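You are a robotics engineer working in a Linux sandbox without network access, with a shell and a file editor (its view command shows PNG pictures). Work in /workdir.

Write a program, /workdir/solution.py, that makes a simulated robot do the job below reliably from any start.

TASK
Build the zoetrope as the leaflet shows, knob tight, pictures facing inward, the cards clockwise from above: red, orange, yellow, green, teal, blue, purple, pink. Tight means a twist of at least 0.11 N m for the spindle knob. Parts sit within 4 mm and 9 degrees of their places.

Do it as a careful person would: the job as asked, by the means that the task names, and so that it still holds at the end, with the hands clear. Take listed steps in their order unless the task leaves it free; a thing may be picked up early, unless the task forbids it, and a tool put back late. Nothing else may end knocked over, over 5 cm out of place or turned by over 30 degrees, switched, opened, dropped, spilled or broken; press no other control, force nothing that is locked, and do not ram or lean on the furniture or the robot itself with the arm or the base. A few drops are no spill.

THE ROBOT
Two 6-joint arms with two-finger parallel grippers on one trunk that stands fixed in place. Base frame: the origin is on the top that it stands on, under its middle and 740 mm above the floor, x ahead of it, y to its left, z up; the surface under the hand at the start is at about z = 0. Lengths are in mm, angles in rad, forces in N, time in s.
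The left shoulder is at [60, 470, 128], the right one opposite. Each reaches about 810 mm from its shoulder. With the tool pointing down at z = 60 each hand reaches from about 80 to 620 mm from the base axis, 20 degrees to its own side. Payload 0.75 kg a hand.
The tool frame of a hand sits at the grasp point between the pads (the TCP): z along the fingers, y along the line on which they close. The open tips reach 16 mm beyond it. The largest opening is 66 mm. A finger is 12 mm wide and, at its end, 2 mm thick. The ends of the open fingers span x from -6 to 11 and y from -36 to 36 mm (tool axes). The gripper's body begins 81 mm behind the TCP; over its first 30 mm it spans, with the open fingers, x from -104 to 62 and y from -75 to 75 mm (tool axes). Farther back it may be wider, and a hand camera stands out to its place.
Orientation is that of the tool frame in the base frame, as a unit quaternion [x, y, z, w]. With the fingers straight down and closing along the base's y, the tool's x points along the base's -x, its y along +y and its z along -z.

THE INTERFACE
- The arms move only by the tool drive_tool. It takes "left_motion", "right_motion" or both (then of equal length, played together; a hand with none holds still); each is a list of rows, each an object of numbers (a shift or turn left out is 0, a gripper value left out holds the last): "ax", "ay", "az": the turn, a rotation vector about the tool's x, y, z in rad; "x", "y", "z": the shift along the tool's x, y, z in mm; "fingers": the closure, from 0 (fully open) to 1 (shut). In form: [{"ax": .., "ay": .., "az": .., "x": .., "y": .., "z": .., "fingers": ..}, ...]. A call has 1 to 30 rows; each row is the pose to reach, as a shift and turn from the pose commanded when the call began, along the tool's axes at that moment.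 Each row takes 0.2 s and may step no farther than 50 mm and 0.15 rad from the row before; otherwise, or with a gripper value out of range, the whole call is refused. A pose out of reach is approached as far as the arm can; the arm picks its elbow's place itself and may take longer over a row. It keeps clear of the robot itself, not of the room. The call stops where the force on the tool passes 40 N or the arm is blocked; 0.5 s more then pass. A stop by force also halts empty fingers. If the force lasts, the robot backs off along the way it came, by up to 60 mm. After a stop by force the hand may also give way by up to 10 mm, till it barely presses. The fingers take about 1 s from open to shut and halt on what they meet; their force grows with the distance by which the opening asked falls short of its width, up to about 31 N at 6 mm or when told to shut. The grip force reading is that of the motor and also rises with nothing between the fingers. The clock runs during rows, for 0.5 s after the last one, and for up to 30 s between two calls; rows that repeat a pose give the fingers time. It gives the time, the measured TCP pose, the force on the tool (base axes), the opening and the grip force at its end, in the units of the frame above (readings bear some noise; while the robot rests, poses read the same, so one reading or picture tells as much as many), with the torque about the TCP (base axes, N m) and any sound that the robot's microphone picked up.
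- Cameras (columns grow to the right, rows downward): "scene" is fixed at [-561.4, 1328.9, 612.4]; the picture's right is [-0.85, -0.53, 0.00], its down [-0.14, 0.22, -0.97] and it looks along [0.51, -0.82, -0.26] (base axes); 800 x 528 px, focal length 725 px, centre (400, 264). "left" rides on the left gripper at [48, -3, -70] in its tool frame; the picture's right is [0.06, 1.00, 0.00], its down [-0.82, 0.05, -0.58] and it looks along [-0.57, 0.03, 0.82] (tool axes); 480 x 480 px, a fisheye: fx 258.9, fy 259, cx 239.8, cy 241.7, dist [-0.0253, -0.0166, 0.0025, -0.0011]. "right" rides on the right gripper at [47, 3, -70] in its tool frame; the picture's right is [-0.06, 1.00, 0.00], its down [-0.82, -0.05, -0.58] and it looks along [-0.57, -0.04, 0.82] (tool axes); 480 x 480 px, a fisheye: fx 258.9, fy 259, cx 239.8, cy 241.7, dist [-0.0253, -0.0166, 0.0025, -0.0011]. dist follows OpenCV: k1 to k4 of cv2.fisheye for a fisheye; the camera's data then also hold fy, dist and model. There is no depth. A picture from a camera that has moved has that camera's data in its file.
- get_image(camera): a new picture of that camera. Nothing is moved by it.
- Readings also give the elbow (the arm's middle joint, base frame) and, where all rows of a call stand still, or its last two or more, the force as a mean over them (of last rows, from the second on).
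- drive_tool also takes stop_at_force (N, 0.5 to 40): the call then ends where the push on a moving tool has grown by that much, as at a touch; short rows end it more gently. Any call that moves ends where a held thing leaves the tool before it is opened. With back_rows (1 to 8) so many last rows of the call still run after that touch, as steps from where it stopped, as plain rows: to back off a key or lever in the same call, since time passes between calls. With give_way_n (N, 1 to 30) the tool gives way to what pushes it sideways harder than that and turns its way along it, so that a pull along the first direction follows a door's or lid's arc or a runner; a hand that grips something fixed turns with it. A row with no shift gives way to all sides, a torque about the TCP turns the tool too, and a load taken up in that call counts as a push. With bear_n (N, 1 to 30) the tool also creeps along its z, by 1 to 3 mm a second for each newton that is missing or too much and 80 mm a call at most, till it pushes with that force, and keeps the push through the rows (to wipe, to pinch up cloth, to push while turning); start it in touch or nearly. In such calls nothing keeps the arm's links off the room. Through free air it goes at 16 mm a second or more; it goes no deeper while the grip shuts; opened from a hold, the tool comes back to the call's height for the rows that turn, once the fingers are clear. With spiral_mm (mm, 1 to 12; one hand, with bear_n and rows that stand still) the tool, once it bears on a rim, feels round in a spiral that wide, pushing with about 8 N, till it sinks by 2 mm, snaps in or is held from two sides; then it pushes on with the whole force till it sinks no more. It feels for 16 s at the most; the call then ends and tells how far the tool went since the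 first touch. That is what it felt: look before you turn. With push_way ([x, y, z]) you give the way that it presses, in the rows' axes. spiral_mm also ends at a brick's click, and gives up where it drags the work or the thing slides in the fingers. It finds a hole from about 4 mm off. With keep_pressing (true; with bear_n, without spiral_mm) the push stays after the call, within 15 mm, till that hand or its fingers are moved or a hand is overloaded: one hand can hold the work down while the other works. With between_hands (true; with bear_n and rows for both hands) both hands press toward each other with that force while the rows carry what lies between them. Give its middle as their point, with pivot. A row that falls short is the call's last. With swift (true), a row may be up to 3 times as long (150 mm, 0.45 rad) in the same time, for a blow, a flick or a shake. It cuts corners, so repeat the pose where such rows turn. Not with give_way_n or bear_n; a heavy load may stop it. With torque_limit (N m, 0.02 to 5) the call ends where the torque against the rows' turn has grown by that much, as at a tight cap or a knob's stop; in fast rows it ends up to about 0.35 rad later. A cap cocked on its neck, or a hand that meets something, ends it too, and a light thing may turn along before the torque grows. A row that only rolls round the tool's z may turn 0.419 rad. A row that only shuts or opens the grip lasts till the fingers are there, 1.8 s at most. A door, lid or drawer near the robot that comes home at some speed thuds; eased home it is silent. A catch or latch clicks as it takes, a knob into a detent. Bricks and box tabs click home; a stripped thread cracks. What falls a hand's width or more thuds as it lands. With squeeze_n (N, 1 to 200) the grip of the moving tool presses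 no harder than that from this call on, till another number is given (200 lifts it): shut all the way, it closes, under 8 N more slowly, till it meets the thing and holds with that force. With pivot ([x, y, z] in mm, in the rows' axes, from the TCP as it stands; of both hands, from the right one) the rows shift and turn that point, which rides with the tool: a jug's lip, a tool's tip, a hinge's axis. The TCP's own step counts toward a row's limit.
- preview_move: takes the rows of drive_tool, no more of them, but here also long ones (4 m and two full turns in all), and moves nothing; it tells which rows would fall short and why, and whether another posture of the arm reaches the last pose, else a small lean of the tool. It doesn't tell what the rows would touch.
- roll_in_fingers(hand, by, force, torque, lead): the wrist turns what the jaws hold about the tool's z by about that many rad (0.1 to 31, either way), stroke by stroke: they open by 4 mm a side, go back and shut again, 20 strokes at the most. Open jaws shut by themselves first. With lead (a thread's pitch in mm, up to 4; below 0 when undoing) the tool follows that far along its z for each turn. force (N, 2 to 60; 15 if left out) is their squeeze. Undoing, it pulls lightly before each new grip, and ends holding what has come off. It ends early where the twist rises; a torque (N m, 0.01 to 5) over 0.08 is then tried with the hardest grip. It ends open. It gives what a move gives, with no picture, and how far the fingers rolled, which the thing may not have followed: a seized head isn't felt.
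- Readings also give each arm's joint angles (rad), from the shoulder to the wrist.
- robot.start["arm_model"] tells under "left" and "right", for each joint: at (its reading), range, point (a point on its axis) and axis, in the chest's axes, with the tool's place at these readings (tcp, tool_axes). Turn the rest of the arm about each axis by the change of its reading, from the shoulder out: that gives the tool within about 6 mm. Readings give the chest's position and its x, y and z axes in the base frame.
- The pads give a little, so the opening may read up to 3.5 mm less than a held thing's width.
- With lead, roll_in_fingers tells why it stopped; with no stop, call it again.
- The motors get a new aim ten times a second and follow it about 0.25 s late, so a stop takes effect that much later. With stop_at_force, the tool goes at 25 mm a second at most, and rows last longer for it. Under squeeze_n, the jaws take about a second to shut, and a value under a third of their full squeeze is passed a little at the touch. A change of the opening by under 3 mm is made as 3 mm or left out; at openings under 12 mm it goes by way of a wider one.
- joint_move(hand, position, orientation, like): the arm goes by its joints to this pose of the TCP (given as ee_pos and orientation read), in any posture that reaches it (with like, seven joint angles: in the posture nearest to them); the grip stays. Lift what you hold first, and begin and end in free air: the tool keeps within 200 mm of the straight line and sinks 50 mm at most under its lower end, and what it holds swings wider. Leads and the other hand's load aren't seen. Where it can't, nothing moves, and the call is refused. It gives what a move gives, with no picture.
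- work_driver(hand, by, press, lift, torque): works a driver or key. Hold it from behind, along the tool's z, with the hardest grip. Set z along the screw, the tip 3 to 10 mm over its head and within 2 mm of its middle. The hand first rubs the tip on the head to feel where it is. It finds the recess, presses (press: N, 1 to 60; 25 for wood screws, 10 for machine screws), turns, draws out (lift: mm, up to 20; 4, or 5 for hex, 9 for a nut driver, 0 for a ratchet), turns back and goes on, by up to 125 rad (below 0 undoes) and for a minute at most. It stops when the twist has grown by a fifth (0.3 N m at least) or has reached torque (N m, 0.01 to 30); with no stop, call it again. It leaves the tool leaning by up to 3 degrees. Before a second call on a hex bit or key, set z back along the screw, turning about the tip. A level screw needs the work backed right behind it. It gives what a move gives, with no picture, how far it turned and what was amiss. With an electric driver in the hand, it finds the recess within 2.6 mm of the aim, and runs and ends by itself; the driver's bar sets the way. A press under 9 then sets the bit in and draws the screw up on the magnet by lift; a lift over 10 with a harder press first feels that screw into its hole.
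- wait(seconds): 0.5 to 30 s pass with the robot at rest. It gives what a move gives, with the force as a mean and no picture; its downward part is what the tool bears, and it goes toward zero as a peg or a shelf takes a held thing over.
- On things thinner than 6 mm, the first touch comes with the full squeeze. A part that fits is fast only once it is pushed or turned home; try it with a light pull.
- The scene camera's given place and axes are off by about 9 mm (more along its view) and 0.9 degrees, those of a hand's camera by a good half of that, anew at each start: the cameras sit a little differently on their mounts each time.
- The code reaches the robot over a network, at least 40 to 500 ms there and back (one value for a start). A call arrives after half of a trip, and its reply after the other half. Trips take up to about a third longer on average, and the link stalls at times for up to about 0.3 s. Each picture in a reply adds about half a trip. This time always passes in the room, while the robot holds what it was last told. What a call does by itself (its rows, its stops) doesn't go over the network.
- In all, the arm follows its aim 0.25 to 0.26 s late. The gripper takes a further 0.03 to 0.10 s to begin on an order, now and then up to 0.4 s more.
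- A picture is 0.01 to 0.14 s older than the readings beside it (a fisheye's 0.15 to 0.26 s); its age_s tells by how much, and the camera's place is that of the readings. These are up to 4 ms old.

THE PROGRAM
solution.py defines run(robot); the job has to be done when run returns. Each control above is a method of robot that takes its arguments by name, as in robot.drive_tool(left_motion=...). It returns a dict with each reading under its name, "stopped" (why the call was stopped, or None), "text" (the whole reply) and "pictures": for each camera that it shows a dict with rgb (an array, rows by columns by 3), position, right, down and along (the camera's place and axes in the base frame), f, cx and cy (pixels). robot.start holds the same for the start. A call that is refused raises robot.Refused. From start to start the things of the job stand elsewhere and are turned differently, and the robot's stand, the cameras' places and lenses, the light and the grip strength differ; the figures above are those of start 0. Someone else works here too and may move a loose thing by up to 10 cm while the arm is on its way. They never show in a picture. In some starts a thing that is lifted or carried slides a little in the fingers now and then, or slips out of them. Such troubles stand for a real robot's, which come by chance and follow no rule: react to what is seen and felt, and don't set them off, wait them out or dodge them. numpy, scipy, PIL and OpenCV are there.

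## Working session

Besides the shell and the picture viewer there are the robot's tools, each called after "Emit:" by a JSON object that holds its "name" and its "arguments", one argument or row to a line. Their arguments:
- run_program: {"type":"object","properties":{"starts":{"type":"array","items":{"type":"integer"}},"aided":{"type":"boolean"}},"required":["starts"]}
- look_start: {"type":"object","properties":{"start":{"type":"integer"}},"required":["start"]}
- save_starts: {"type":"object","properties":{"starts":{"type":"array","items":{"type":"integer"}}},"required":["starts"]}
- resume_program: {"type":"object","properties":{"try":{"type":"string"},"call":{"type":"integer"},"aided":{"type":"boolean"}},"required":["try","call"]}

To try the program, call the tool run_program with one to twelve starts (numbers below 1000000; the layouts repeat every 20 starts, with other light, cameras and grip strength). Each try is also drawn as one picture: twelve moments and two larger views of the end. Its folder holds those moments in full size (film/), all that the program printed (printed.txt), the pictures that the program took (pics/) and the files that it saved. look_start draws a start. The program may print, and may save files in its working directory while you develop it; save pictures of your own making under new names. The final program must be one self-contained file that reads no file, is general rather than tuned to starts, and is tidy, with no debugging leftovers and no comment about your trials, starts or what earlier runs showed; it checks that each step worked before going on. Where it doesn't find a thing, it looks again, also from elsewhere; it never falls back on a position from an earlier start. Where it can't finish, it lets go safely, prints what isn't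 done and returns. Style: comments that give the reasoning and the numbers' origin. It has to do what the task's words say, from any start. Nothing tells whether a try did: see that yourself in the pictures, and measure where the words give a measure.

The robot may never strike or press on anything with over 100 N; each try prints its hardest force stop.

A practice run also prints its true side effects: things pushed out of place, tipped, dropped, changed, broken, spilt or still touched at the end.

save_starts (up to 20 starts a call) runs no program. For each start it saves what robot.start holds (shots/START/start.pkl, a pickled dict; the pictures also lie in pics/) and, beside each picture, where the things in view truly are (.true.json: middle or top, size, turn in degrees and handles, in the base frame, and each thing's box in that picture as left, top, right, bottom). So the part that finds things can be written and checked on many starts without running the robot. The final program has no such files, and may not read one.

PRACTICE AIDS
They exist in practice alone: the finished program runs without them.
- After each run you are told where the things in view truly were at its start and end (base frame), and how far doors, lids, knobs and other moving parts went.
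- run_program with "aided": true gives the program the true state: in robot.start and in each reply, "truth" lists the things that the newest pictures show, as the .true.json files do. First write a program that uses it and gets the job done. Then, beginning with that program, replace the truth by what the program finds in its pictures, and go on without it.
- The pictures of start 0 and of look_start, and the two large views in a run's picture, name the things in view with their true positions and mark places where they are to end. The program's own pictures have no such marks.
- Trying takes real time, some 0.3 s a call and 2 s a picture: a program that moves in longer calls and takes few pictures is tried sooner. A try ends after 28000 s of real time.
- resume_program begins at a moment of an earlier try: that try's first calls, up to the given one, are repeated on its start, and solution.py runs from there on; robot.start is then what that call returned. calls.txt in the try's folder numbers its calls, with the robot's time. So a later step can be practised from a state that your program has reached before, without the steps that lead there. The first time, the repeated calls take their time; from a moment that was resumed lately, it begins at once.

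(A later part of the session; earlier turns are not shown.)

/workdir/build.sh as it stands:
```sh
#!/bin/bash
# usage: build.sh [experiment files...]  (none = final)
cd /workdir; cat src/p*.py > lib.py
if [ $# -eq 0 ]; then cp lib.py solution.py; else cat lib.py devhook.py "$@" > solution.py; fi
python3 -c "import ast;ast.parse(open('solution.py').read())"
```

```bash
cd /workdir && cat src/p3_arm.py
```

```text
# ---------------------------------------------------------------------------------------------
# The arms
# ---------------------------------------------------------------------------------------------

MOVING_JOINTS = [0, 1, 3, 4, 5, 6]    # the third of the seven listed joints is fixed
# Where a joint comes to rest from its command after it has moved up and down its range: friction
# holds it back, and the shoulder and elbow sag. Read off slow sweeps of each joint.
REST_RISING = np.array([-2.0, 2.0, 1.0, -1.5, -2.0, -3.0]) * 1e-3
REST_FALLING = np.array([2.0, 30.0, 11.0, 1.5, 2.0, 3.0]) * 1e-3
FULL_OPENING = 66.0


class Calibration:
    """A Kalman filter for what lies between the joint readings and the camera's true pose: the
    base's place and turn on the board, and for each arm six joint offsets, the sag of shoulder
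    and elbow, and the error of the stated camera mount (shift, turn)."""
    SLOTS = {"left": slice(4, 18), "right": slice(18, 32)}

    def __init__(self):
        arm = [0.03] * 6 + [0.01] * 2 + [4.0] * 3 + [0.006] * 3
        self.x = np.array([-330.0] + [0.0] * 31)    # the board lies within the arms' reach, ahead
        self.P = np.diag(np.array([70.0, 70.0, 2.0, 0.1] + arm + arm) ** 2)


class Arm:
    """One arm. Poses are (place, axes) of the tool in the board frame."""

    def __init__(self, robot, hand, calibration):
        self.robot, self.hand, self.calibration = robot, hand, calibration
        start = robot.start
        model, chest = start["arm_model"][hand], np.array(start["chest position"])
        self.q_model = np.array(model["at"])[MOVING_JOINTS]
        self.limits = np.array(model["range"])[MOVING_JOINTS]
        self.points = np.array(model["point"])[MOVING_JOINTS] + chest
        self.axes = unit(np.array(model["axis"])[MOVING_JOINTS])
        self.tcp = np.array(model["tcp"]) + chest
        self.tool_axes = Rotation.from_matrix(np.array(model["tool_axes"]).T).as_matrix()
        picture = start["pictures"][hand]
        tool = Rotation.from_quat(start[hand + "_orientation"]).as_matrix()
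        camera = Rotation.from_matrix(np.c_[picture["right"], picture["down"], picture["along"]]).as_matrix()
        self.stated_mount = (tool.T @ camera, tool.T @ (np.array(picture["position"]) - start[hand + "_ee_pos"]))
        self.mount = self.stated_mount
        self.note(start)
        self.slack = (REST_RISING + REST_FALLING) / 2    # reading minus command, as far as known
        self.last_fix = self.q
        self.load = None    # what the hand holds: a round part, or a card's colour
        self.held = None    # its pose in the tool frame

    # --- kinematics ---

    def _chain(self, q):
        """The tool's place and axes in the base frame, and their Jacobian."""
        R, shift, axes, points = np.eye(3), np.zeros(3), [], []
        for axis, point, angle in zip(self.axes, self.points, q - self.q_model):
            axes.append(R @ axis)
            points.append(R @ point + shift)
            turn = rot(axis * angle)
            shift, R = shift + R @ (point - turn @ point), R @ turn
        p = R @ self.tcp + shift
        return p, R @ self.tool_axes, np.hstack([np.cross(axes, p - np.array(points)), axes]).T

    def _camera(self, q, x):
        own = x[Calibration.SLOTS[self.hand]]
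        lever = -self._chain(q)[2][2]
        p, R, _ = self._chain(q + own[:6] + np.array([0, own[6] * lever[1] / 500, own[7] * lever[2] / 300, 0, 0, 0]))
        base = about_z(x[3])
        return base @ R @ rot(own[11:]) @ self.stated_mount[0], x[:3] + base @ (p + R @ (self.stated_mount[1] + own[8:11]))

    def _tool(self, camera):
        R = camera[0] @ self.mount[0].T
        return camera[1] - R @ self.mount[1], R

    def pose(self, q=None):
        """The true pose at these joint readings, by default the latest."""
        return self._tool(self._camera(self.q if q is None else q, self.calibration.x))

    def joints_for(self, pose, q):
        """The readings near q at which the tool truly has this pose, or None if out of reach."""
        base = about_z(self.calibration.x[3])
        for _ in range(40):
            p, R = self.pose(q)
            error = np.r_[base.T @ (pose[0] - p), base.T @ rotvec(pose[1] @ R.T)]
            step = np.linalg.solve(self._chain(q)[2], error)
            q = q + step / max(1, np.abs(step).max() / 0.3)
            if np.abs(step).max() < 2e-5:
                return q if q[2] > 0.1 else None    # short of the straight elbow, where it is stiff
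        return None

    def reaches(self, pose, margin=0.1):
        """The joints for this pose if all keep a margin to their limits, else None."""
        shoulder = self.shoulder()
        out = np.arctan2(pose[0][1] - shoulder[1], pose[0][0] - shoulder[0])
        yaw = np.arctan2(-pose[1][0, 1], pose[1][1, 1])
        q = self.joints_for(pose, np.array([out * self.axes[0, 2], 0.2, 1.3, 0, 1.6,
                                            wrap(out - yaw) * self.axes[0, 2]]))
        if q is None:
            return None
        q[5] = wrap(q[5])
        return q if ((q > self.limits[:, 0] + margin) & (q < self.limits[:, 1] - margin)).all() else None

    def shoulder(self):
        x = self.calibration.x
        return x[:3] + about_z(x[3]) @ self.points[1]

    def outward(self, place):
        """The heading from the shoulder to this place."""
        return np.arctan2(*(np.asarray(place)[:2] - self.shoulder()[:2])[::-1])

    # --- sensing ---

    def note(self, reply):
        self.q = np.array(reply[self.hand + "_joint angles"])[MOVING_JOINTS]
        self.width = reply[self.hand + "_grip_width"]
        self.force = np.array(reply[self.hand + "_ft_force"])
        self.reply = reply

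    def look(self, picture=None):
        """A picture with its pose in the board frame; a good fix also improves the calibration."""
        if picture is None:
            self.wait(0.5)    # the picture lags the readings, and the joints creep after a move
            picture = self.robot.get_image(camera=self.hand)["pictures"][self.hand]
        cal = self.calibration
        view = View(picture, *self._camera(self.q, cal.x))
        view.hidden = finger_mask(view, self.mount, self.width)
        expected = (view.R, view.p)

        def change(x):
            R, p = self._camera(self.q, x)
            return np.r_[rotvec(R @ expected[0].T), p - expected[1]]

        fix = fit_grid(view)
        if fix is not None:
            # The joint offsets wander by a mrad or so with posture and load.
            offsets = np.arange(6) + Calibration.SLOTS[self.hand].start
            cal.P[offsets, offsets] += 3e-4 ** 2 + 2e-3 ** 2 * np.abs(self.q - self.last_fix).max()
            self.last_fix = self.q
            H = jacobian(change, cal.x, 1e-5)[1]
            # The encoders count in steps of 1.5 mrad, a scatter of 0.45 mrad.
            noise = fix[2] + H[:, offsets] @ H[:, offsets].T * 6e-4 ** 2 + np.diag([5e-4] * 3 + [0.1] * 3) ** 2
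            S = H @ cal.P @ H.T + noise
            view.R, view.p = fix[:2]
            settle_cell(view, expected[1], S[3:5, 3:5])
            surprise = np.r_[rotvec(view.R @ expected[0].T), view.p - expected[1]]
            gain = cal.P @ H.T @ np.linalg.inv(S)
            cal.x = cal.x + gain @ surprise
            cal.P = cal.P - gain @ S @ gain.T
            view.located = True
        view.tool = self._tool((view.R, view.p))
        return view

    # --- moving ---

    def wait(self, seconds):
        before = self.q
        self.note(self.robot.wait(seconds=seconds))
        self.slack = self.slack + self.q - before

    def _path(self, goals, stride):
        """Joint readings, one for each row, along straight lines through the goal poses."""
        path, q, (p0, R0) = [], self.q, self.pose()
        for p1, R1 in goals:
            end = self.reaches((p1, R1), 0.02)
            if end is None:
                raise Trouble(f"the {self.hand} arm does not reach {np.round(p1)}")
            # The wrist goes the way round that keeps it inside its range.
            yaw = (end[0] - q[0] - end[5] + q[5]) * self.axes[0, 2]
            swing = rotvec(R0.T @ about_z(-yaw) @ R1)
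            n = max(np.linalg.norm(p1 - p0) / stride, (abs(yaw) + np.linalg.norm(swing)) / 0.11)
            t = np.linspace(0, 1, int(1.2 * n) + 2)[1:]
            for s in t - 0.15 * np.sin(2 * np.pi * t) / np.pi / 2:    # eased, against overshoot
                q = self.joints_for((p0 + s * (p1 - p0), about_z(s * yaw) @ R0 @ rot(s * swing)), q)
                if q is None:
                    raise Trouble(f"the {self.hand} arm has no way to {np.round(p1)}")
                path.append(q)
            p0, R0 = p1, R1
        return path

    def _rows(self, commands, opening):
        p0, R0, _ = self._chain(self.q - self.slack)
        rows = []
        for command in commands:
            p, R, _ = self._chain(command)
            row = dict(zip(("x", "y", "z", "ax", "ay", "az"), np.r_[R0.T @ (p - p0), rotvec(R0.T @ R)].tolist()))
            if opening is not None:
                row["fingers"] = float(np.clip(1 - opening / FULL_OPENING, 0, 1))
            rows.append(row)
        return rows

    def drive(self, rows, **options):
        self.note(self.robot.drive_tool(**{self.hand + "_motion": rows}, **options))
        return self.reply["stopped"]

    def passes(self, goals):
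        """Whether the arm gets through these poses without meeting a limit or the robot itself."""
        try:
            path = np.array(self._path(goals, 60.0))
            rows = self._rows(path[::-1][::len(path) // 30 + 1][::-1] - self.slack, None)
            return "fall short" not in self.robot.preview_move(**{self.hand + "_motion": rows})["text"]
        except (Trouble, self.robot.Refused):
            return False

    def move(self, *goals, stride=28.0, opening=None):
        """Goes through the goal poses at stride mm a row."""
        path = self._path(goals, stride)
        for first in range(0, len(path), 30):
            self._follow(path[first:first + 30], opening)

    def _follow(self, path, opening=None):
        """Each joint's command leads it by what friction will hold back."""
        commands, slack, turned, before = [], self.slack, self.q, self.q
        for q in path:
            moved = np.abs(q - turned) > 6e-4
            rest = np.where(moved, np.where(q > turned, REST_RISING, REST_FALLING), slack)
            slack = slack + np.clip(rest - slack, -0.02, 0.02) if q is not path[-1] else rest
            turned = np.where(moved, q, turned)
            commands.append(turned - slack)
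        stopped = self.drive(self._rows(commands, opening))
        self.slack = slack
        if stopped:
            raise Trouble(f"the {self.hand} arm was stopped: {stopped}")
        if len(path) > 1:
            # A joint that did move sits near the end of its play; one that did not has taken up the command.
            left = np.clip(self.q - commands[-1], REST_RISING - 2e-3, REST_FALLING + 2e-3)
            self.slack = np.where(np.abs(self.q - before) > 4e-3, (left + slack) / 2, left)

    def nudge(self, point, shift, yaw):
        """Shifts a point of the tool sideways by a millimetre or two, with the wrist alone. Its joints
        have the least play and the shortest levers, and the hand tips by a quarter degree a millimetre."""
        axes = self.pose()[1]

        def effect(turn):
            p, R = self.pose(self.q + np.r_[0, 0, 0, turn])
            return np.r_[(p + R @ point)[:2], rotvec(R @ axes.T)[2]]

        self._follow([self.q + np.r_[0, 0, 0, np.linalg.solve(jacobian(effect, np.zeros(3))[1], np.r_[shift[:2], yaw])]])

    def roll(self, angle, step, lead=0.0, **options):
        """Rolls the last joint, clockwise from above, and follows a thread of this lead. Returns why it stopped, or None."""
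        count = int(np.ceil(abs(angle) / step))
        self.slack[5] = (REST_RISING if angle > 0 else REST_FALLING)[5]
        for first in range(0, count, 30):
            turns = np.arange(1, min(30, count - first) + 1) * angle / count
            stopped = self.drive([{"az": turn, "z": lead * turn / (2 * np.pi)} for turn in turns.tolist()], **options)
            if stopped:
                return stopped
        return None

    def grip(self, opening, squeeze=200):
        self.drive([{"fingers": float(np.clip(1 - opening / FULL_OPENING, 0, 1))}], squeeze_n=squeeze)
        return self.width

    def release(self, opening):
        self.load = self.held = None
        self.grip(opening)


def hand_points(opening):
    """Points at most 10 mm apart on the outside of the hand, in the tool frame. The fingers, their
    rail and the camera were measured in side views by the other hand; the body is as stated."""
    def patch(xs, ys, z):
        xs, ys = (np.linspace(a, b, int((b - a) / 10) + 2) for a, b in (xs, ys))
        return np.stack(np.meshgrid(xs, ys, z), -1).reshape(-1, 3)

    points = [patch((-20, 20), (-75, 75), -64), patch((40, 64), (-20, 20), -72), patch((-104, 62), (-75, 75), -81)]
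    for z in np.linspace(TIP[2], -57, 10):
        low, high, inner, outer = (np.interp(-z, [-15.5, 0, 20, 40, 57], row) for row in
                                   ([-2, -7, -14, -21, -27], [8, 11, 15, 21, 27], [0, 1.5, 3.5, 5.5, 7], [2, 8.5, 17, 24, 26]))
        finger = patch((low, high), (opening / 2 + inner, opening / 2 + outer), z)
        points += [finger, finger * [1, -1, 1]]
    return np.vstack(points)
```

```bash
cd /workdir && cat src/p4_job.py; cat devrun.py devhook.py dev.py
```

```text
# ---------------------------------------------------------------------------------------------
# The job
# ---------------------------------------------------------------------------------------------

PARKED = {"left": (np.array([-70.0, 370.0, 215.0]), hand_down(-20 * DEG)),
          "right": (np.array([-70.0, -320.0, 215.0]), hand_down(20 * DEG))}
# First looks as (place, yaw, opening). They cover the board, and the changes of yaw and opening
# separate the camera's mount from the joints' offsets.
SURVEY = {"left": [([-20, 170, 190], -40, 40), ([-50, 210, 200], 0, 66), ([-70, 320, 200], -60, 20)],
          "right": [([100, -230, 200], 0, 66), ([-70, -205, 200], 0, 66), ([-110, -90, 200], -90, 40), ([0, -40, 180], 50, 20)]}
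# Cards go in over the stand's corners, where a push cannot tip it, and edge-on to the arm, so that the
# slot's narrow way is governed by the base joint, which has the least play. The left hand has to
# lean to reach that far.
STATION = {"left": 45 * DEG, "right": -45 * DEG}
CARD_LEAN = {"left": 25 * DEG, "right": 0.0}
PINCH = np.array([2.5, 0.0, 12.0])    # the pads bear just behind the fingertips
CARD_PINCH = 14.0                     # below the card's top: on the band of colour, above the picture
# How far above a part's middle it is pinched: the tips stay 2.5 mm and more off what it stands on.
PINCH_HEIGHT = {COLLAR: -0.5, HUB: 6.0, KNOB: -1.0}
TWIST_WANTED = 0.185    # N m as read: 0.11 asked for, 0.03 of joint friction, and a margin for noise


def pinch_of(part):
    """The knob is taken on the wrist's axis, as it is going to be turned."""
    return PINCH * [part is not KNOB, 1, 1]


def lean_for(axis):
    """The hand's lean at which this direction of the tool frame points up."""
    return np.arctan2(-axis[0], -axis[2])


class Job:
    def __init__(self, robot):
        calibration = Calibration()
        self.robot = robot
        self.left, self.right = (Arm(robot, hand, calibration) for hand in ("left", "right"))
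        self.stand = None    # the pose of the top of its plate
        self.loose = {}      # round part: its pose when last seen, or None
        self.holders = {}    # colour: the middle of the card's top in its holder
        self.table = None    # the mounted turntable's pose, with its x through the red card's slot
        self.seated = []     # the colours that stand in the turntable
        self.done = []

    # --- getting about ---

    def spindle(self, z):
        return at_height(self.stand[0], z)

    def clearance(self, points, but=None):
        """The least distance from these points to the things on the table. Each is taken as an upright
        block: its middle, its half sizes, the radius of its corners and its top."""
        blocks = [(self.stand[0], (52, 52), 0, STAND_TOP), (self.stand[0], (0, 0), 4, SPINDLE_TOP)]
        if self.table is not None:
            blocks += [(self.stand[0], (0, 0), DISC_R, DISC_TOP), (self.stand[0], (0, 0), HUB.radius, SPINDLE_TOP + 3)]
        for top in self.holders.values():
            blocks += [(top, (2, CARD_HALF), 0, CARD_TOP), (top, (7, 28), 0, HOLDER_TOP)]
        for part, pose in self.loose.items():
            if pose is not None and part is not but:
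                blocks.append((pose[0], (0, 0), part.radius + 2, pose[0][2] + part.height / 2 + 2))
                if part is HUB:
                    blocks.append((pose[0], (0, 0), DISC_R, pose[0][2] + DISC_LEVEL))
        # The leaflet stands 20 mm or more behind the board and leans back by 27 degrees.
        least = 0.89 * (BOARD_HALF[0] + 20 + 0.5 * points[:, 2] - points[:, 0]).min()
        for middle, half, radius, top in blocks:
            beside = np.linalg.norm(np.maximum(np.abs(points[:, :2] - middle[:2]) - half, 0), axis=1) - radius
            least = min(least, np.hypot(np.maximum(beside, 0), np.maximum(points[:, 2] - top, 0)).min())
        return least

    def headroom(self, arm):
        """The height of the TCP at which the hand and its load pass 18 mm over everything."""
        hang = 16 if arm.load is None else 82 if arm.load in CARDS else 36 if arm.load is HUB else 24
        return (DISC_TOP - TAB_H + CARD_H if self.seated else CARD_TOP) + 18 + hang

    def route(self, arm, goal):
        """Up, across and down to the goal."""
        here, z = arm.pose(), self.headroom(arm)
        up = [raised(here, z - here[0][2])] if here[0][2] < z - 5 else []
        return up + ([raised(goal, z - goal[0][2])] if goal[0][2] < z - 5 else []) + [goal]

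    def travel(self, arm, goal, opening=None):
        self.park(self.left if arm is self.right else self.right)
        arm.move(*self.route(arm, goal), opening=opening)

    def park(self, arm):
        if np.linalg.norm(arm.pose()[0] - PARKED[arm.hand][0]) > 70:
            arm.move(*self.route(arm, PARKED[arm.hand]))

    def first_passable(self, options):
        """Of (cost, arm, pose), the cheapest that the arm can get to. The mast stands close to the board,
        so the pose is tried 10 mm nearer to it, to leave room for corrections."""
        for _, arm, pose in sorted(options, key=lambda option: option[0])[:80]:
            self.park(self.left if arm is self.right else self.right)
            toward_mast = unit(at_height(arm.calibration.x[:2] - pose[0][:2], 0))
            if arm.passes(self.route(arm, (pose[0] + 10 * toward_mast, pose[1]))):
                return arm, pose
        raise Trouble("no way of the hands leads there")

    def look(self, arm):
        """A picture in which the cards that stand in the turntable mask what is behind them."""
        view = arm.look()
        for colour in self.seated:
            p, R = self.seat(colour)
            view.hide(p + np.array([[0, -1, 0], [0, 1, 0], [0, 1, -1], [0, -1, -1]]) * [1, CARD_HALF, CARD_H - TAB_H] @ R.T)
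        return view

    def line_up(self, arm, point, aim, tolerance):
        """Brings a point of the tool to its aim, by looking and correcting. aim(view) gives the place and
        the hand's axes that are wanted. Returns the last view."""
        for attempt in range(9):
            view = self.look(arm)
            place, axes = aim(view)
            shift, turn = place - view.tool[0] - view.tool[1] @ point(), rotvec(axes @ view.tool[1].T)
            off = np.hypot(*shift[:2])
            if off > 3 or np.linalg.norm(turn) > 1.5 * DEG or abs(shift[2]) > 3:
                # The shoulder and elbow only come to rest predictably at the end of a slow way down.
                goal = (place - axes @ point(), axes)
                if shift[2] > -3:
                    arm.move(raised(goal, 7), stride=6)
                arm.move(goal, stride=3)
            elif off > tolerance * (1 + attempt / 8) or abs(turn[2]) > 0.7 * DEG:
                arm.nudge(point(), shift, turn[2])
            else:
                return view
        raise Trouble(f"the {arm.hand} hand does not come to rest where it should")

    def lower(self, arm, view, point, z, stride=3.0):
        """Goes straight down from where the view was taken until this point of the tool is at height z."""
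        arm.move(raised(arm.pose(), z - (view.tool[0] + view.tool[1] @ point)[2]), stride=stride)

    # --- finding things ---

    def survey(self):
        shots = {arm: [(arm.look(self.robot.start["pictures"][arm.hand]), arm.width)] for arm in (self.left, self.right)}
        for arm, taken in shots.items():
            for place, yaw, opening in SURVEY[arm.hand]:
                arm.move((np.array(place, float), hand_down(yaw * DEG)), opening=opening)
                taken.append((arm.look(), arm.width))
            arm.mount = fit_mount(taken, arm.stated_mount)
        views = [view for taken in shots.values() for view, _ in taken if view.located]
        self.stand = find_stand(views) or self.search("stand", find_stand)
        for colour in CARDS:
            top = find_card(views, colour)
            self.holders[colour] = self.search(colour + " card", lambda v: find_card(v, colour)) if top is None else top
        self.loose = {part: find_part(views, part) for part in (COLLAR, HUB, KNOB)}

    def search(self, name, find, near=np.zeros(3)):
        """Looks down on one patch of the table after the other, the nearest first, until find succeeds."""
        patches = [at_height(near, 0)] + [np.array([x, y, 0.0]) for x in (-190, -60, 90) for y in range(-390, 391, 130)]
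        for patch in sorted(patches, key=lambda p: np.linalg.norm(p - near)):
            options = [(np.linalg.norm(patch - arm.shoulder()) + 20 * abs(turn), arm,
                        (at_height(patch, 190), hand_down(arm.outward(patch) + turn)))
                       for arm in (self.left, self.right) for turn in (0, 1.5, -1.5)]
            try:
                arm, pose = self.first_passable([option for option in options if option[1].reaches(option[2]) is not None])
            except Trouble:
                continue
            self.travel(arm, pose, FULL_OPENING)
            found = find([self.look(arm)])
            if found is not None:
                return found
        raise Trouble(f"the {name} is nowhere to be seen")

    # --- the round parts ---

    def fits_spindle(self, arm, part, lean):
        """Whether this arm can put the part on the spindle, held so that it is upright at this lean."""
        if part is KNOB:
            return arm is self.right and abs(lean) < 6 * DEG
        return abs(lean) < 31 * DEG and arm.reaches((self.spindle(150), hand_down(arm.outward(self.stand[0]), lean))) is not None

    def grasp_pose(self, part, axes):
        middle, own = self.loose[part]
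        place = middle + own[:, 2] * PINCH_HEIGHT[part] - axes @ pinch_of(part)
        tips = place + np.array([[x, y, TIP[2]] for x in (-4, 10) for y in (-1.8 * part.radius, 1.8 * part.radius)]) @ axes.T
        return place + UP * max(0, *(surface(tip) + 1.5 - tip[2] for tip in tips)), axes

    def choose_grasp(self, part):
        """The arm and the hand's pose for taking the part: clear of everything, the pads on the part's
        side, and if it can be, so that the part goes straight on to the spindle."""
        points, options = hand_points(2 * part.radius + 16), []
        for yaw in np.arange(0, 360, 15) * DEG:
            for lean in np.array([0, 15, -15, 25, -25, 35]) * DEG:
                pose = self.grasp_pose(part, hand_down(yaw, lean))
                axis = self.loose[part][1][:, 2] @ pose[1]
                room = self.clearance(pose[0] + points @ pose[1].T, part)
                if abs(axis[1]) > 0.17 or room < 3:
                    continue
                for arm in (self.left, self.right):
                    q = arm.reaches(pose, 0.25)
                    if q is not None and arm.reaches(raised(pose, 145 - pose[0][2])) is not None:
                        cost = 4 * max(12 - room, 0) + 20 * (abs(lean) + abs(lean_for(axis))) + 3 * abs(q[5]) + 60 * abs(axis[1])
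                        options.append((cost + 35 * (not self.fits_spindle(arm, part, lean_for(axis))), arm, pose))
        return self.first_passable(options)

    def pick(self, part):
        """Takes the loose part and returns the arm. The hand looks again at each step down, since
        somebody may have moved the part meanwhile."""
        near = np.zeros(3)
        for _ in range(6):
            if self.loose[part] is None:
                self.loose[part] = self.search(part.name, lambda views: find_part(views, part), near)
            arm, grasp = self.choose_grasp(part)
            planned, views = self.loose[part], []
            near = planned[0]
            self.travel(arm, raised(grasp, self.headroom(arm) + 5 - grasp[0][2]), 2 * part.radius + 16)
            for height, stride in ((45, 14), (20, 6), (0, 4), (None, 0)):
                views = [self.look(arm)] + views[:1]
                seen = self.loose[part] = self.sight(views, part) if height is not None else self.sight(views[:1], part)
                if seen is None or np.linalg.norm(seen[0] - near) > 6 or seen[1][:, 2] @ planned[1][:, 2] < np.cos(15 * DEG):
                    break
                if height is not None:
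                    arm.move(raised(self.grasp_pose(part, grasp[1]), height), stride=stride)
            else:
                if self.close_on(arm, part, views[0]):
                    return arm
        raise Trouble(f"the {part.name} could not be picked up")

    def sight(self, views, part):
        """The part's pose in these views, the newest first. It is looked for where it was, then anywhere."""
        old, edges = self.loose[part], face_edges(part)
        if part is HUB:
            edges = np.vstack([edges, turntable_edges()])
        tilted = tilt_of(old[1]) > 0.01
        pose, match = fit_part(views[:1], edges, old, [2, 2, 0.5], [0.05 * tilted, 0.05 * tilted, 0.05], (4, 3, 2))
        if match > 0.7 or (match > 0.45 and len(views) == 1 and np.linalg.norm(views[0].tool[0] - pose[0]) < 30):
            return pose
        return find_part(views[:1], part)

    def close_on(self, arm, part, view):
        """Shuts the fingers on the part and lifts it. Returns whether the hand has it."""
        held = within(view.tool, self.loose[part])
        if np.linalg.norm(held[0] + held[1][:, 2] * PINCH_HEIGHT[part] - pinch_of(part)) > 4.5:
            return False
        if abs(arm.grip(0, 200 if part is KNOB else 15) + 1 - 2 * part.radius) > 2.5:
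            arm.release(2 * part.radius + 16)
            return False
        # The pads centre the part and square it to themselves.
        axis = unit(held[1][:, 2] * [1, 0, 1])
        arm.load, arm.held = part, (held[0] * [1, 0, 1], np.c_[np.cross([0, 1, 0], axis), [0, 1, 0], axis])
        self.loose[part] = None
        arm.move(raised(arm.pose(), 30), stride=8)
        return True

    def check_load(self, arm, view):
        """Measures how the part now lies in the fingers."""
        part, edges = arm.load, face_edges(arm.load)
        if abs(arm.width + 1 - 2 * part.radius) > 3.5:
            raise Trouble(f"the {part.name} has slipped out of the fingers")
        if part is HUB:
            edges = np.vstack([edges, ring(DISC_R, DISC_LEVEL, 64)])
        # A small face shows its tilt to 2 degrees only, so a lesser change is not believed.
        pose = fit_part([view.from_hand()], edges, arm.held, [2, 0.3, 3], [0, 0.1, 0], (8, 5, 3, 2))[0]
        if part is not HUB and pose[1][:, 2] @ arm.held[1][:, 2] > np.cos(3.5 * DEG):
            pose = fit_part([view.from_hand()], edges, arm.held, [1, 0.3, 2], 0, (5, 3, 2))[0]
        arm.held = pose

    def set_down(self, arm):
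        """Stands the held part on a free spot of the board, from which it can be taken straight."""
        part, options = arm.load, []
        lean = np.clip(lean_for(arm.held[1][:, 2]), -25 * DEG, 30 * DEG)
        points = hand_points(2 * part.radius + 16)
        for x in (-100, -75, -50):
            for y in range(-260, 261, 20):
                spot = np.array([x, y, BOARD_TOP + part.height / 2 + 1.5])
< truncated lines 268-436 >

    def turn_table(self, angle):
        """Turns the turntable by its hub. The light grip passes the narrower knob without touching it."""
        arm = self.right
        self.travel(arm, (self.spindle(150), hand_down(arm.outward(self.stand[0]) - angle / 2)), 40)
        self.centre_hand(angle / 2, 118, 1.5)
        self.centre_hand(angle / 2, DISC_TOP + 15, 0.7)
        if abs(arm.grip(0, 6) + 0.5 - 2 * HUB.radius) < 1.8:
            before = arm.q[5]
            arm.roll(-angle, 0.08)
            self.table = (self.table[0], about_z(yaw_of(self.table[1]) + before - arm.q[5]))
        arm.grip(40)
        arm.move(raised(arm.pose(), 70), stride=10)

    def present(self, colour, arm):
        """Turns the card's slot to the arm's station."""
        for _ in range(4):
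            angle = wrap(STATION[arm.hand] - yaw_of(self.seat(colour)[1]))
            if abs(angle) < 7 * DEG:
                return
            self.turn_table(angle)
            self.see_ring()
        raise Trouble("the turntable does not turn")

    def card_hand(self, arm, card):
        """The hand's axes for a card in this pose: the camera looks along the card, away from the arm."""
        return hand_down(yaw_of(card[1]) + (np.pi / 2 if arm is self.right else -np.pi / 2), CARD_LEAN[arm.hand])

    def pick_card(self, colour, arm):
        card = (self.holders[colour], np.eye(3))
        axes = self.card_hand(arm, card)
        place = card[0] - CARD_PINCH * UP
        self.travel(arm, (place + 55 * UP - axes @ PINCH, axes), 20)
        self.look(arm)
        arm.move((place + 24 * UP - axes @ PINCH, axes), stride=8)
        view = self.line_up(arm, lambda: PINCH, lambda view: (place, axes), 0.6)
        if not 0.8 < arm.grip(0) < 3.6:
            arm.release(20)
            raise Trouble(f"the fingers have missed the {colour} card")
        held = within(view.tool, card)
        up = unit(held[1][:, 2] * [1, 0, 1])
        normal = np.array([0, np.sign(held[1][1, 0]), 0])
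        arm.load, arm.held = colour, (held[0] * [1, 0, 1], np.c_[normal, np.cross(up, normal), up])
        arm.move(raised(arm.pose(), 26), stride=5)

    def insert_card(self, arm):
        colour = arm.load

        def foot():
            return arm.held[0] - arm.held[1][:, 2] * CARD_H

        def aim(height):
            def at(view):
                if view is not None:
                    self.see_stand(view)
                top, own = self.seat(colour)
                return top - own[:, 2] * (CARD_H - TAB_H) + height * UP, about_z(yaw_of(own)) @ arm.held[1].T
            return at

        def go(height, **how):
            place, axes = aim(height)(None)
            arm.move(*self.route(arm, (place - axes @ foot(), axes))[how.pop("skip", 0):], **how)

        place, axes = aim(85)(None)
        self.travel(arm, (place - axes @ foot(), axes))
        for _ in range(4):
            for height, stride in ((30, 12), (14, 5)):
                view = self.look(arm)
                if arm.width < 0.8:
                    raise Trouble(f"the {colour} card has slipped out of the fingers")
                arm.held = fit_held_card(view, arm.held, PINCH)
                place, axes = aim(height)(view)
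                arm.move((place - axes @ foot(), axes), stride=stride)
            view = self.line_up(arm, foot, aim(4), 0.35)
            self.lower(arm, view, foot(), aim(-TAB_H - 1.5)(None)[0][2])
            view = self.look(arm)
            if (view.tool[0] + view.tool[1] @ foot())[2] < DISC_TOP - 5.5:
                arm.release(16)
                arm.move(raised(arm.pose(), 35), stride=8)
                self.seated.append(colour)
                return
            arm.move(raised(arm.pose(), 45), stride=8)
        raise Trouble(f"the {colour} card does not go into its slot")

    def add_card(self, colour):
        top = self.holders[colour]
        arm = self.left if top[1] > self.stand[0][1] else self.right
        if not self.seated:    # any slot will do for the first card
            self.table = (self.table[0], about_z(STATION[arm.hand] + wrap(yaw_of(self.table[1]) - STATION[arm.hand], np.pi / 4)))
        self.present(colour, arm)
        self.pick_card(colour, arm)
        self.insert_card(arm)

    def steps(self):
        yield "survey", self.survey
        yield COLLAR.name, lambda: self.mount(COLLAR)
        yield "room for the turntable", self.make_room
        yield HUB.name, lambda: self.mount(HUB)
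        yield KNOB.name, lambda: self.mount(KNOB)
        for colour in CARDS:
            yield colour + " card", lambda: self.add_card(colour)

    def work(self):
        for name, step in self.steps():
            if name not in self.done:
                step()
                self.done.append(name)
        self.see_ring()


def run(robot):
    job = Job(robot)
    try:
        job.work()
    except Trouble as trouble:
        print("Not finished:", trouble)
    job.park(job.left)
    job.park(job.right)
import sys, functools
LOG = open('log.txt', 'a', buffering=1)
def log(*a): print(*a, file=LOG)
def fmt(x):
    if isinstance(x, Arm): return x.hand
    if isinstance(x, Round): return x.name
    if isinstance(x, View): return 'v%s' % getattr(x, 'id', '?')
    if isinstance(x, np.ndarray) and x.shape == (3, 3): return 'R' + str(tilt(x))
    if isinstance(x, np.ndarray): return str(x) if x.size < 9 else 'arr'
    if isinstance(x, (tuple, list)): return '(' + ' '.join(fmt(a) for a in x[:4]) + ')'
    if isinstance(x, float): return '%.3f' % x
    if callable(x): return ''
    return str(x)
DEPTH = [0]; JOB = [None]
def trace(cls, name, pre=True, extra=None):
    f = getattr(cls, name)
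    def g(self, *a, **k):
        sp = JOB[0].robot; ind = '  ' * DEPTH[0]; head = '%s%s %s' % (ind, name, ' '.join(fmt(x) for x in a))
        if pre: log(head, '[call %d t %.0f]' % (sp.n, sp.t))
        DEPTH[0] += 1
        try: r = f(self, *a, **k)
        except Trouble as e: log(ind + name, 'TROUBLE', e); raise
        finally: DEPTH[0] -= 1
        if r is not None or not pre or extra: log(head if not pre else ind + name, '->', fmt(r), extra(self, r, *a) if extra else '')
        return r
    setattr(cls, name, g)
def truth_of(name):
    sp = JOB[0].robot
    for n, t in sp.truth.items():
        if n.startswith(name + ' ') or n.endswith(' ' + name): return 'T:%s y%d t%d' % (np.array(t['centre']) - sp.o, t['yaw'], t['tilt'])
    return ''
def lname(a): return a.load if isinstance(a.load, str) else a.load.name if a.load else None
for n in 'survey search pick set_down put_on_spindle mount tighten turn_table pick_card insert_card add_card line_up see_ring recover'.split():
    if hasattr(Job, n): trace(Job, n)
trace(Job, 'choose_grasp', False); trace(Job, 'sight', False, lambda j, r, v, p: truth_of(p.name)); trace(Job, 'close_on', False); trace(Job, 'twist', False)
trace(Job, 'height_on_spindle', False, lambda j, r, v, p: truth_of(p.name))
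trace(Job, 'check_load', False, lambda j, r, a, v: '%s lean %.1f at %s %s' % (a.held[0], lean_for(a.held[1][:, 2]) / DEG, compose(v.tool, a.held)[0], truth_of(a.load.name)))
trace(Job, 'see_stand', False, lambda j, r, v: '%s %s' % (np.round(j.stand[0][:2], 2).tolist(), '' if j.table is None else '%s %.1f %s' % (tilt(j.table[1]), j.table[0][2], truth_of('turntable'))))
trace(Job, 'look', False, lambda j, r, a: '%s tool %s%s pred %s w %.1f %s' % ('' if r.located else 'UNLOC', r.tool[0], tilt(r.tool[1]), r.tool[0] - a.pose()[0], a.width, truth_of(lname(a)) if a.load else ''))
trace(Arm, 'nudge', False); trace(Arm, 'grip', False); trace(Arm, 'roll', False); trace(Arm, 'passes', False); trace(Job, 'lower', False)
_move = Arm.move
def _m(self, *g, **k):
    _move(self, *g, **k); log('  ' * DEPTH[0] + 'move', self.hand, fmt(g[-1]), k.get('stride', ''), 'err', self.pose()[0] - g[-1][0])
Arm.move = _m
_fhc = fit_held_card
def fit_held_card(v, pose, pinch):
    r = _fhc(v, pose, pinch); log('  ' * DEPTH[0] + 'held card', r[0], 'foot', r[0] - 80 * r[1][:, 2]); return r
_steps = Job.steps
def _s(self):
    for name, step in _steps(self):
        if name not in self.done:
            if name == STOP: raise Trouble('dev stop')
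            checkpoint(self, self.robot, name.split()[0])
        yield name, step
Job.steps = _s
_Job = Job; STOP = None; RESUME = None
_run = run
def run(robot):
    global Job
    if RESUME: j = restore(RESUME, robot)
    else:
        sp = Spy(robot); sp.o = np.r_[sp.truth['zoetrope kit board']['centre'][:2], 0] if sp.truth else 0; j = _Job(sp)
    JOB[0] = j; _Job.__new__ = lambda cls, r=None: j; _Job.__init__ = lambda s, r: None
    try: _run(j.robot)
    except Exception: log(traceback.format_exc()); print(traceback.format_exc()[-600:])
    log('END', j.done, j.robot.n, j.robot.t, j.robot.npic)


# ======== DEV ONLY ========
import pickle, os, time, traceback, glob
np.set_printoptions(precision=1, suppress=True, linewidth=200)
class Spy:
    def __init__(s, robot): s.r = robot; s.start = robot.start; s.Refused = robot.Refused; s.n = 0; s.npic = 0; s.truth = {}; s.t = 0; s.eat(robot.start)
    def eat(s, r):
        for t in r.get('truth') or []: s.truth[t['name']] = t
        s.t = r.get('time_s', s.t)
    def __getattr__(s, name):
        if name.startswith('__') or name == 'r': raise AttributeError(name)
        def call(**k):
            r = getattr(s.r, name)(**k); s.n += 1; s.eat(r)
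            if name == 'get_image': s.npic += 1
            extra = [l for l in r['text'].split('\n') if not l.startswith(('time_s', 'left_', 'right_', 'chest', 'left joints', 'right joints', 'taken'))]
            if (extra or r['stopped']) and name != 'preview_move': log('    [%d %s %.0fs]' % (s.n, name, s.t), r['stopped'] or '', ' | '.join(extra)[:400])
            return r
        return call
    def __getstate__(s): return dict(n=s.n, truth=s.truth, t=s.t, npic=s.npic, o=s.__dict__.get('o'))
    def __setstate__(s, d): s.__dict__.update(d)
VIEWS = []
_look = Arm.look
def _devlook(self, picture=None):
    v = _look(self, picture)
    fs = sorted(glob.glob('pics/*_%s.png' % self.hand), key=lambda f: int(os.path.basename(f).split('_')[0]))
    v.id = len(VIEWS)
    VIEWS.append(dict(id=v.id, hand=self.hand, file=os.path.abspath(fs[-1 if picture is None else 0]) if fs else None, R=v.R, p=v.p, tool=v.tool, located=v.located, mount=self.mount, width=self.width, n=self.robot.n, pred=self.pose(), q=self.q, truth=dict(self.robot.truth), tag=getattr(self, 'tag', '')))
    pickle.dump(VIEWS, open('views.pkl', 'wb'))
    return v
Arm.look = _devlook
def tilt(R): return np.degrees(np.r_[R[0, 2], R[1, 2], np.arctan2(-R[0, 1], R[1, 1])])
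def checkpoint(obj, spy, name):
    def conv(o):
        if isinstance(o, (Arm, Calibration)) or type(o).__name__ in ('Job', 'Spy', 'Part', 'Card', 'Grip'):
            if id(o) in memo: return ('ref', memo[id(o)])
            memo[id(o)] = len(memo); k = memo[id(o)]
            d = o.__getstate__() if isinstance(o, Spy) else o.__dict__
            return ('obj', k, type(o).__name__, {a: conv(b) for a, b in d.items() if a != 'reply'})
        if isinstance(o, View): return ('val', None)
        if isinstance(o, Round): return ('round', o.name)
        if isinstance(o, dict): return ('items', [(conv(a), conv(b)) for a, b in o.items()])
        if isinstance(o, dict): return ('dict', {a: conv(b) for a, b in o.items()})
        if isinstance(o, list): return ('list', [conv(b) for b in o])
        return ('val', o)
    memo = {}
    pickle.dump(conv(obj), open('ck_%s.pkl' % name, 'wb')); log('CHECKPOINT', name, 'call', spy.n, 't', spy.t)
def restore(path, robot):
    memo = {}
    def conv(t):
        if t[0] == 'ref': return memo[t[1]]
        if t[0] == 'obj':
            o = object.__new__(globals()[t[2]]); memo[t[1]] = o
            o.__dict__.update({a: conv(b) for a, b in t[3].items()})
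            if t[2] == 'Spy': o.__dict__.update(r=robot, start=robot.start, Refused=robot.Refused)
            if t[2] == 'Arm': o.reply = robot.start
            return o
        if t[0] == 'round': return {p.name: p for p in (COLLAR, HUB, KNOB)}[t[1]]
        if t[0] == 'items': return {conv(a): conv(b) for a, b in t[1]}
        if t[0] == 'dict': return {a: conv(b) for a, b in t[1].items()}
        if t[0] == 'list': return [conv(b) for b in t[1]]
        return t[1]
    return conv(pickle.load(open(path, 'rb')))
import json,numpy as np,cv2,pickle,glob,os,re
from PIL import Image
def load(f):
    f=f.replace('.png','').replace('.json','')
    d=json.load(open(f+'.json')); d={k:(np.array(v) if isinstance(v,list) else v) for k,v in d.items()}
    d['rgb']=np.array(Image.open(f+'.png').convert('RGB')); return d
def truth(i):
    t={}
    for c in ('scene','left','right'):
        for th in json.load(open(f'/workdir/shots/{i%20}/pics/000_{c}.true.json'))['things']: t[th['name']]=th
    return t
def save(ims,out,cols=3,scale=1):
    ims=[np.dstack([i]*3) if i.ndim==2 else i for i in ims]
    ims=[np.clip(i,0,255).astype(np.uint8) for i in ims]
    if scale!=1: ims=[cv2.resize(i,None,fx=scale,fy=scale,interpolation=cv2.INTER_CUBIC if scale>1 else cv2.INTER_AREA) for i in ims]
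    h=max(i.shape[0] for i in ims);w=max(i.shape[1] for i in ims);rows=(len(ims)+cols-1)//cols
    M=np.zeros((h*rows,w*min(cols,len(ims)),3),np.uint8)
    for k,i in enumerate(ims): M[(k//cols)*h:(k//cols)*h+i.shape[0],(k%cols)*w:(k%cols)*w+i.shape[1]]=i
    Image.fromarray(M).save(out)
def views(run):
    import lib
    out=[]
    for d in pickle.load(open(f'/workdir/runs/{run}/views.pkl','rb')):
        v=lib.View(load(d['file']),d['R'],d['p']); v.tool=d['tool']; v.located=d['located']; v.d=d
        v.hidden=lib.finger_mask(v,d['mount'],d['width']); out.append(v)
    return out
def gam(im,g=.65): return (255*(np.clip(im,0,255)/255)**g).astype(np.uint8)
def rectify(v,c,ex,ey,half,res,g=.6,tick=10):
    a=np.arange(-half[0],half[0],res); b=np.arange(-half[1],half[1],res)
    X=np.array(c,float)+a[None,:,None]*np.array(ex)+b[:,None,None]*np.array(ey)
    u=v.pixels(X).astype(np.float32)
    im=cv2.remap(gam(v.rgb,g),u[...,0],u[...,1],cv2.INTER_CUBIC)
    if tick:
      for k in range(-int(half[0]//tick)*tick,int(half[0]),tick):
        x=int((k+half[0])/res); cv2.line(im,(x,0),(x,8),(255,255,0)); cv2.putText(im,str(k),(x-8,20),0,.35,(255,255,0))
      for k in range(-int(half[1]//tick)*tick,int(half[1]),tick):
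        x=int((k+half[1])/res); cv2.line(im,(0,x),(8,x),(255,255,0)); cv2.putText(im,str(k),(10,x+4),0,.35,(255,255,0))
    return im
def crop(v,box=(120,40,360,280),S=2,g=.65,marks=(),label=None):
    im=cv2.resize(gam(v.rgb[box[1]:box[3],box[0]:box[2]],g),None,fx=S,fy=S,interpolation=cv2.INTER_CUBIC)
    for k,X in enumerate(marks):
        for u in v.pixels(np.reshape(X,(-1,3))): cv2.circle(im,tuple(((u-box[:2]+.5)*S).astype(int).tolist()),1,[(255,0,0),(255,255,0),(0,255,255),(255,0,255)][k%4],-1)
    cv2.putText(im,str(v.d['id'])+' '+str(v.d['tag']) if label is None else str(label),(3,14),0,.5,(255,255,0))
    return im
```

```bash
cd /workdir && sed -n 262,440p src/p4_job.py
```

```text
        part, options = arm.load, []
        lean = np.clip(lean_for(arm.held[1][:, 2]), -25 * DEG, 30 * DEG)
        points = hand_points(2 * part.radius + 16)
        for x in (-100, -75, -50):
            for y in range(-260, 261, 20):
                spot = np.array([x, y, BOARD_TOP + part.height / 2 + 1.5])
                if np.linalg.norm(spot[:2] - self.stand[0][:2]) < DISC_R + 45 or self.right.reaches(raised((spot, hand_down(0)), 140)) is None:
                    continue
                for turn in (0, 0.8, -0.8, 1.6, -1.6):
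                    axes = hand_down(arm.outward(spot) + turn, lean)
                    pose = (spot - axes @ arm.held[0], axes)
                    room = min(self.clearance(pose[0] + points @ axes.T) + 15, self.clearance(spot[None]) - 25)
                    if room > 20 and arm.reaches(raised(pose, 130)) is not None:
                        options.append((np.linalg.norm(spot - arm.pose()[0]) - 6 * min(room, 35) + 10 * abs(turn) - x, arm, pose))
        pose = self.first_passable(options)[1]
        self.travel(arm, raised(pose, 30))
        arm.move(raised(pose, 12), stride=6)
        view = self.look(arm)
        self.check_load(arm, view)
        own = view.tool[1] @ arm.held[1]
        lowest = part.height / 2 * abs(own[2, 2]) + part.radius * np.sin(tilt_of(own))
        self.lower(arm, view, arm.held[0], BOARD_TOP + lowest + 0.5)
        place = compose(arm.pose(), arm.held)[0]
        arm.release(2 * part.radius + 16)
        self.loose[part] = (at_height(place, BOARD_TOP + part.height / 2), np.eye(3))

    def make_room(self):
        """The turntable overhangs the stand. A knob that lies there is moved aside first."""
        if self.loose[KNOB] is None:
            self.loose[KNOB] = self.search(KNOB.name, lambda views: find_part(views, KNOB))
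        if np.linalg.norm(self.loose[KNOB][0][:2] - self.stand[0][:2]) < DISC_R + 26:
            self.set_down(self.pick(KNOB))

    def see_stand(self, view):
        """The stand has a little play in its nest. Once on, the turntable hides it and shows its place."""
        if self.table is None:
            pose, match = fit_part([view], stand_edges(), self.stand, [1, 1, 0], [0, 0, 0.02], (3, 2))
            self.stand = pose if match > 0.5 else self.stand
        else:
            edges = [turntable_edges()] + [face_edges(KNOB) + [UP * (KNOB.home - HUB.home), 0 * UP, 0 * UP]] * (KNOB.name in self.done)
            pose, match = fit_part([view], np.vstack(edges), (at_height(self.table[0], HUB.home), self.table[1]),
                                   [1, 1, 0.2], [0.015, 0.015, 0.03], (4, 3, 2))
            if match > 0.4:
                self.table = pose
                self.stand = (at_height(pose[0], STAND_TOP), self.stand[1])

    def put_on_spindle(self, arm):
        """Threads the held part on the spindle. The knob stays in the hand, resting on the thread."""
        part = arm.load

        def mouth():
            return arm.held[0] - arm.held[1][:, 2] * part.height / 2

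        def axes():
            return hand_down(arm.outward(self.stand[0]), lean_for(arm.held[1][:, 2]))

        def aim(z):
            def at(view):
                self.check_load(arm, view)
                if part is not HUB:    # which hides the stand
                    self.see_stand(view)
                return self.spindle(z), axes()
            return at

        self.travel(arm, (self.spindle(SPINDLE_TOP + 30) - axes() @ mouth(), axes()))
        arm.move((self.spindle(SPINDLE_TOP + 16) - axes() @ mouth(), axes()), stride=5)
        view = self.line_up(arm, mouth, aim(SPINDLE_TOP + 4), 0.4)
        # The knob's bore takes 5 mm of the tip before its thread bears; the others go on to the shaft.
        self.lower(arm, view, mouth(), SPINDLE_TOP - (7 if part is KNOB else 8))
        view = self.look(arm)
        self.check_load(arm, view)
        if (view.tool[0] + view.tool[1] @ mouth())[2] > SPINDLE_TOP - 2.5:
            raise Trouble(f"the {part.name} has missed the spindle")
        if part is KNOB:
            return
        # The stand is light and the fit is close, so the hand would rock it on the way down:
        # the part slides the last bit by itself.
        arm.nudge(mouth(), self.spindle(0) - view.tool[0] - view.tool[1] @ mouth(), 0)
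        self.lower(arm, view, mouth(), part.home - part.height / 2 + (8 if part is COLLAR else 16), 4)
        self.look(arm)
        arm.release(2 * part.radius + 14)

    def height_on_spindle(self, view, part):
        """The height of the part's middle, or None if it is not on the spindle."""
        edges = ring(DISC_R, DISC_LEVEL, 64) if part is HUB else face_edges(part)
        fits = [fit_part([view], edges, (self.spindle(z), np.eye(3)), [0.5, 0.5, 3], 0, (3, 2))
                for z in np.arange(part.home, SPINDLE_TOP + part.height / 2 + 3, 4)]
        pose, match = max(fits, key=lambda fit: fit[1])
        return pose[0][2] if match > 0.5 else None

    def mount(self, part):
        arm = self.pick(part)
        for _ in range(2):
            if not self.fits_spindle(arm, part, lean_for(arm.held[1][:, 2])):
                self.set_down(arm)
                arm = self.pick(part)
        self.put_on_spindle(arm)
        if part is KNOB:
            return self.tighten()
        arm.move(raised(arm.pose(), 135 - arm.pose()[0][2]), stride=12)
        view = self.look(arm)
        height = self.height_on_spindle(view, part)
        if height is None or height > part.home + 2.5:
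            raise Trouble(f"the {part.name} is not down on the spindle")
        if part is HUB:
            self.table = (self.spindle(HUB.home), about_z(slot_phase(view, self.spindle(DISC_TOP))))
        self.see_stand(view)

    # --- the knob ---

    def centre_hand(self, wrist, z, tolerance):
        """Brings the right hand's axis on to the spindle's, at this height of the fingertips and with its last joint at wrist."""
        arm, axes = self.right, hand_down(self.right.outward(self.stand[0]) - wrist)

        def aim(view):
            self.see_stand(view)
            return self.spindle(z), axes

        return self.line_up(arm, lambda: TIP * UP, aim, tolerance)

    def twist(self):
        """The torque about the vertical, as the mean of some noisy readings."""
        readings = [self.right.reply["right_torque"][2]]
        for _ in range(3):
            self.right.wait(0.5)
            readings.append(self.right.reply["right_torque"][2])
        return np.mean(readings)

    def tighten(self):
        """Screws the knob down in strokes of the wrist. The seat comes abruptly, and pads that slip on
        it would drag the light stand along, so the strokes are slow and end on the torque."""
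        arm, reach = self.right, 2.6
        for _ in range(14):    # the thread takes six turns
            stopped = arm.roll(reach - arm.q[5], 0.1, lead=1.0, torque_limit=0.06)
            if stopped:
                arm.slack = np.zeros(6)
            arm.release(2 * KNOB.radius + 12)
            view = self.look(arm)
            height = self.height_on_spindle(view, KNOB)
            if height is None:
                raise Trouble("the knob has come off the spindle")
            if stopped and height < KNOB.home + 1.2:
                break
            arm.roll(-reach - arm.q[5], 0.4)
            self.centre_hand(-reach, max(height - 4.5, SHAFT_TOP + 4), 0.5)
            arm.grip(0)
        else:
            raise Trouble("the knob does not come to its seat")
        arm.roll(-arm.q[5], 0.4)
        self.centre_hand(0, SHAFT_TOP + 4, 0.5)
        arm.grip(0)
        twists = []
        for _ in range(20):    # the twist grows by 0.014 N m a step
            arm.roll(0.02, 0.02)
            twists.append(self.twist())
            if np.mean(twists[-2:]) > TWIST_WANTED:
                break
        arm.release(2 * KNOB.radius + 12)
        if max(twists) < 0.15:
            raise Trouble("the knob is not tight")

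    # --- the cards ---

    def seat(self, colour):
        """The pose of a card in its slot; the slots follow each other clockwise from the red one."""
        turn = about_z(-list(CARDS).index(colour) * np.pi / 4)
        return compose(self.table, (turn @ [SLOT_R, 0, DISC_LEVEL - TAB_H + CARD_H], turn))

    def see_ring(self):
        """Looks into the ring of cards from right above the spindle, where no card hides a slot."""
        arm, axes = self.right, hand_down(-50 * DEG)
        self.travel(arm, (self.spindle(245) - axes @ arm.mount[1], axes), FULL_OPENING)
        view = self.look(arm)
        self.see_stand(view)
        return view

    def turn_table(self, angle):
        """Turns the turntable by its hub. The light grip passes the narrower knob without touching it."""
        arm = self.right
```

```bash
cd /workdir && nproc && free -g && ./build.sh devrun.py && echo built
```

```text
2
               total        used        free      shared  buff/cache   available
Mem:               3           0           3           0           0           3
Swap:              0           0           0
built
```

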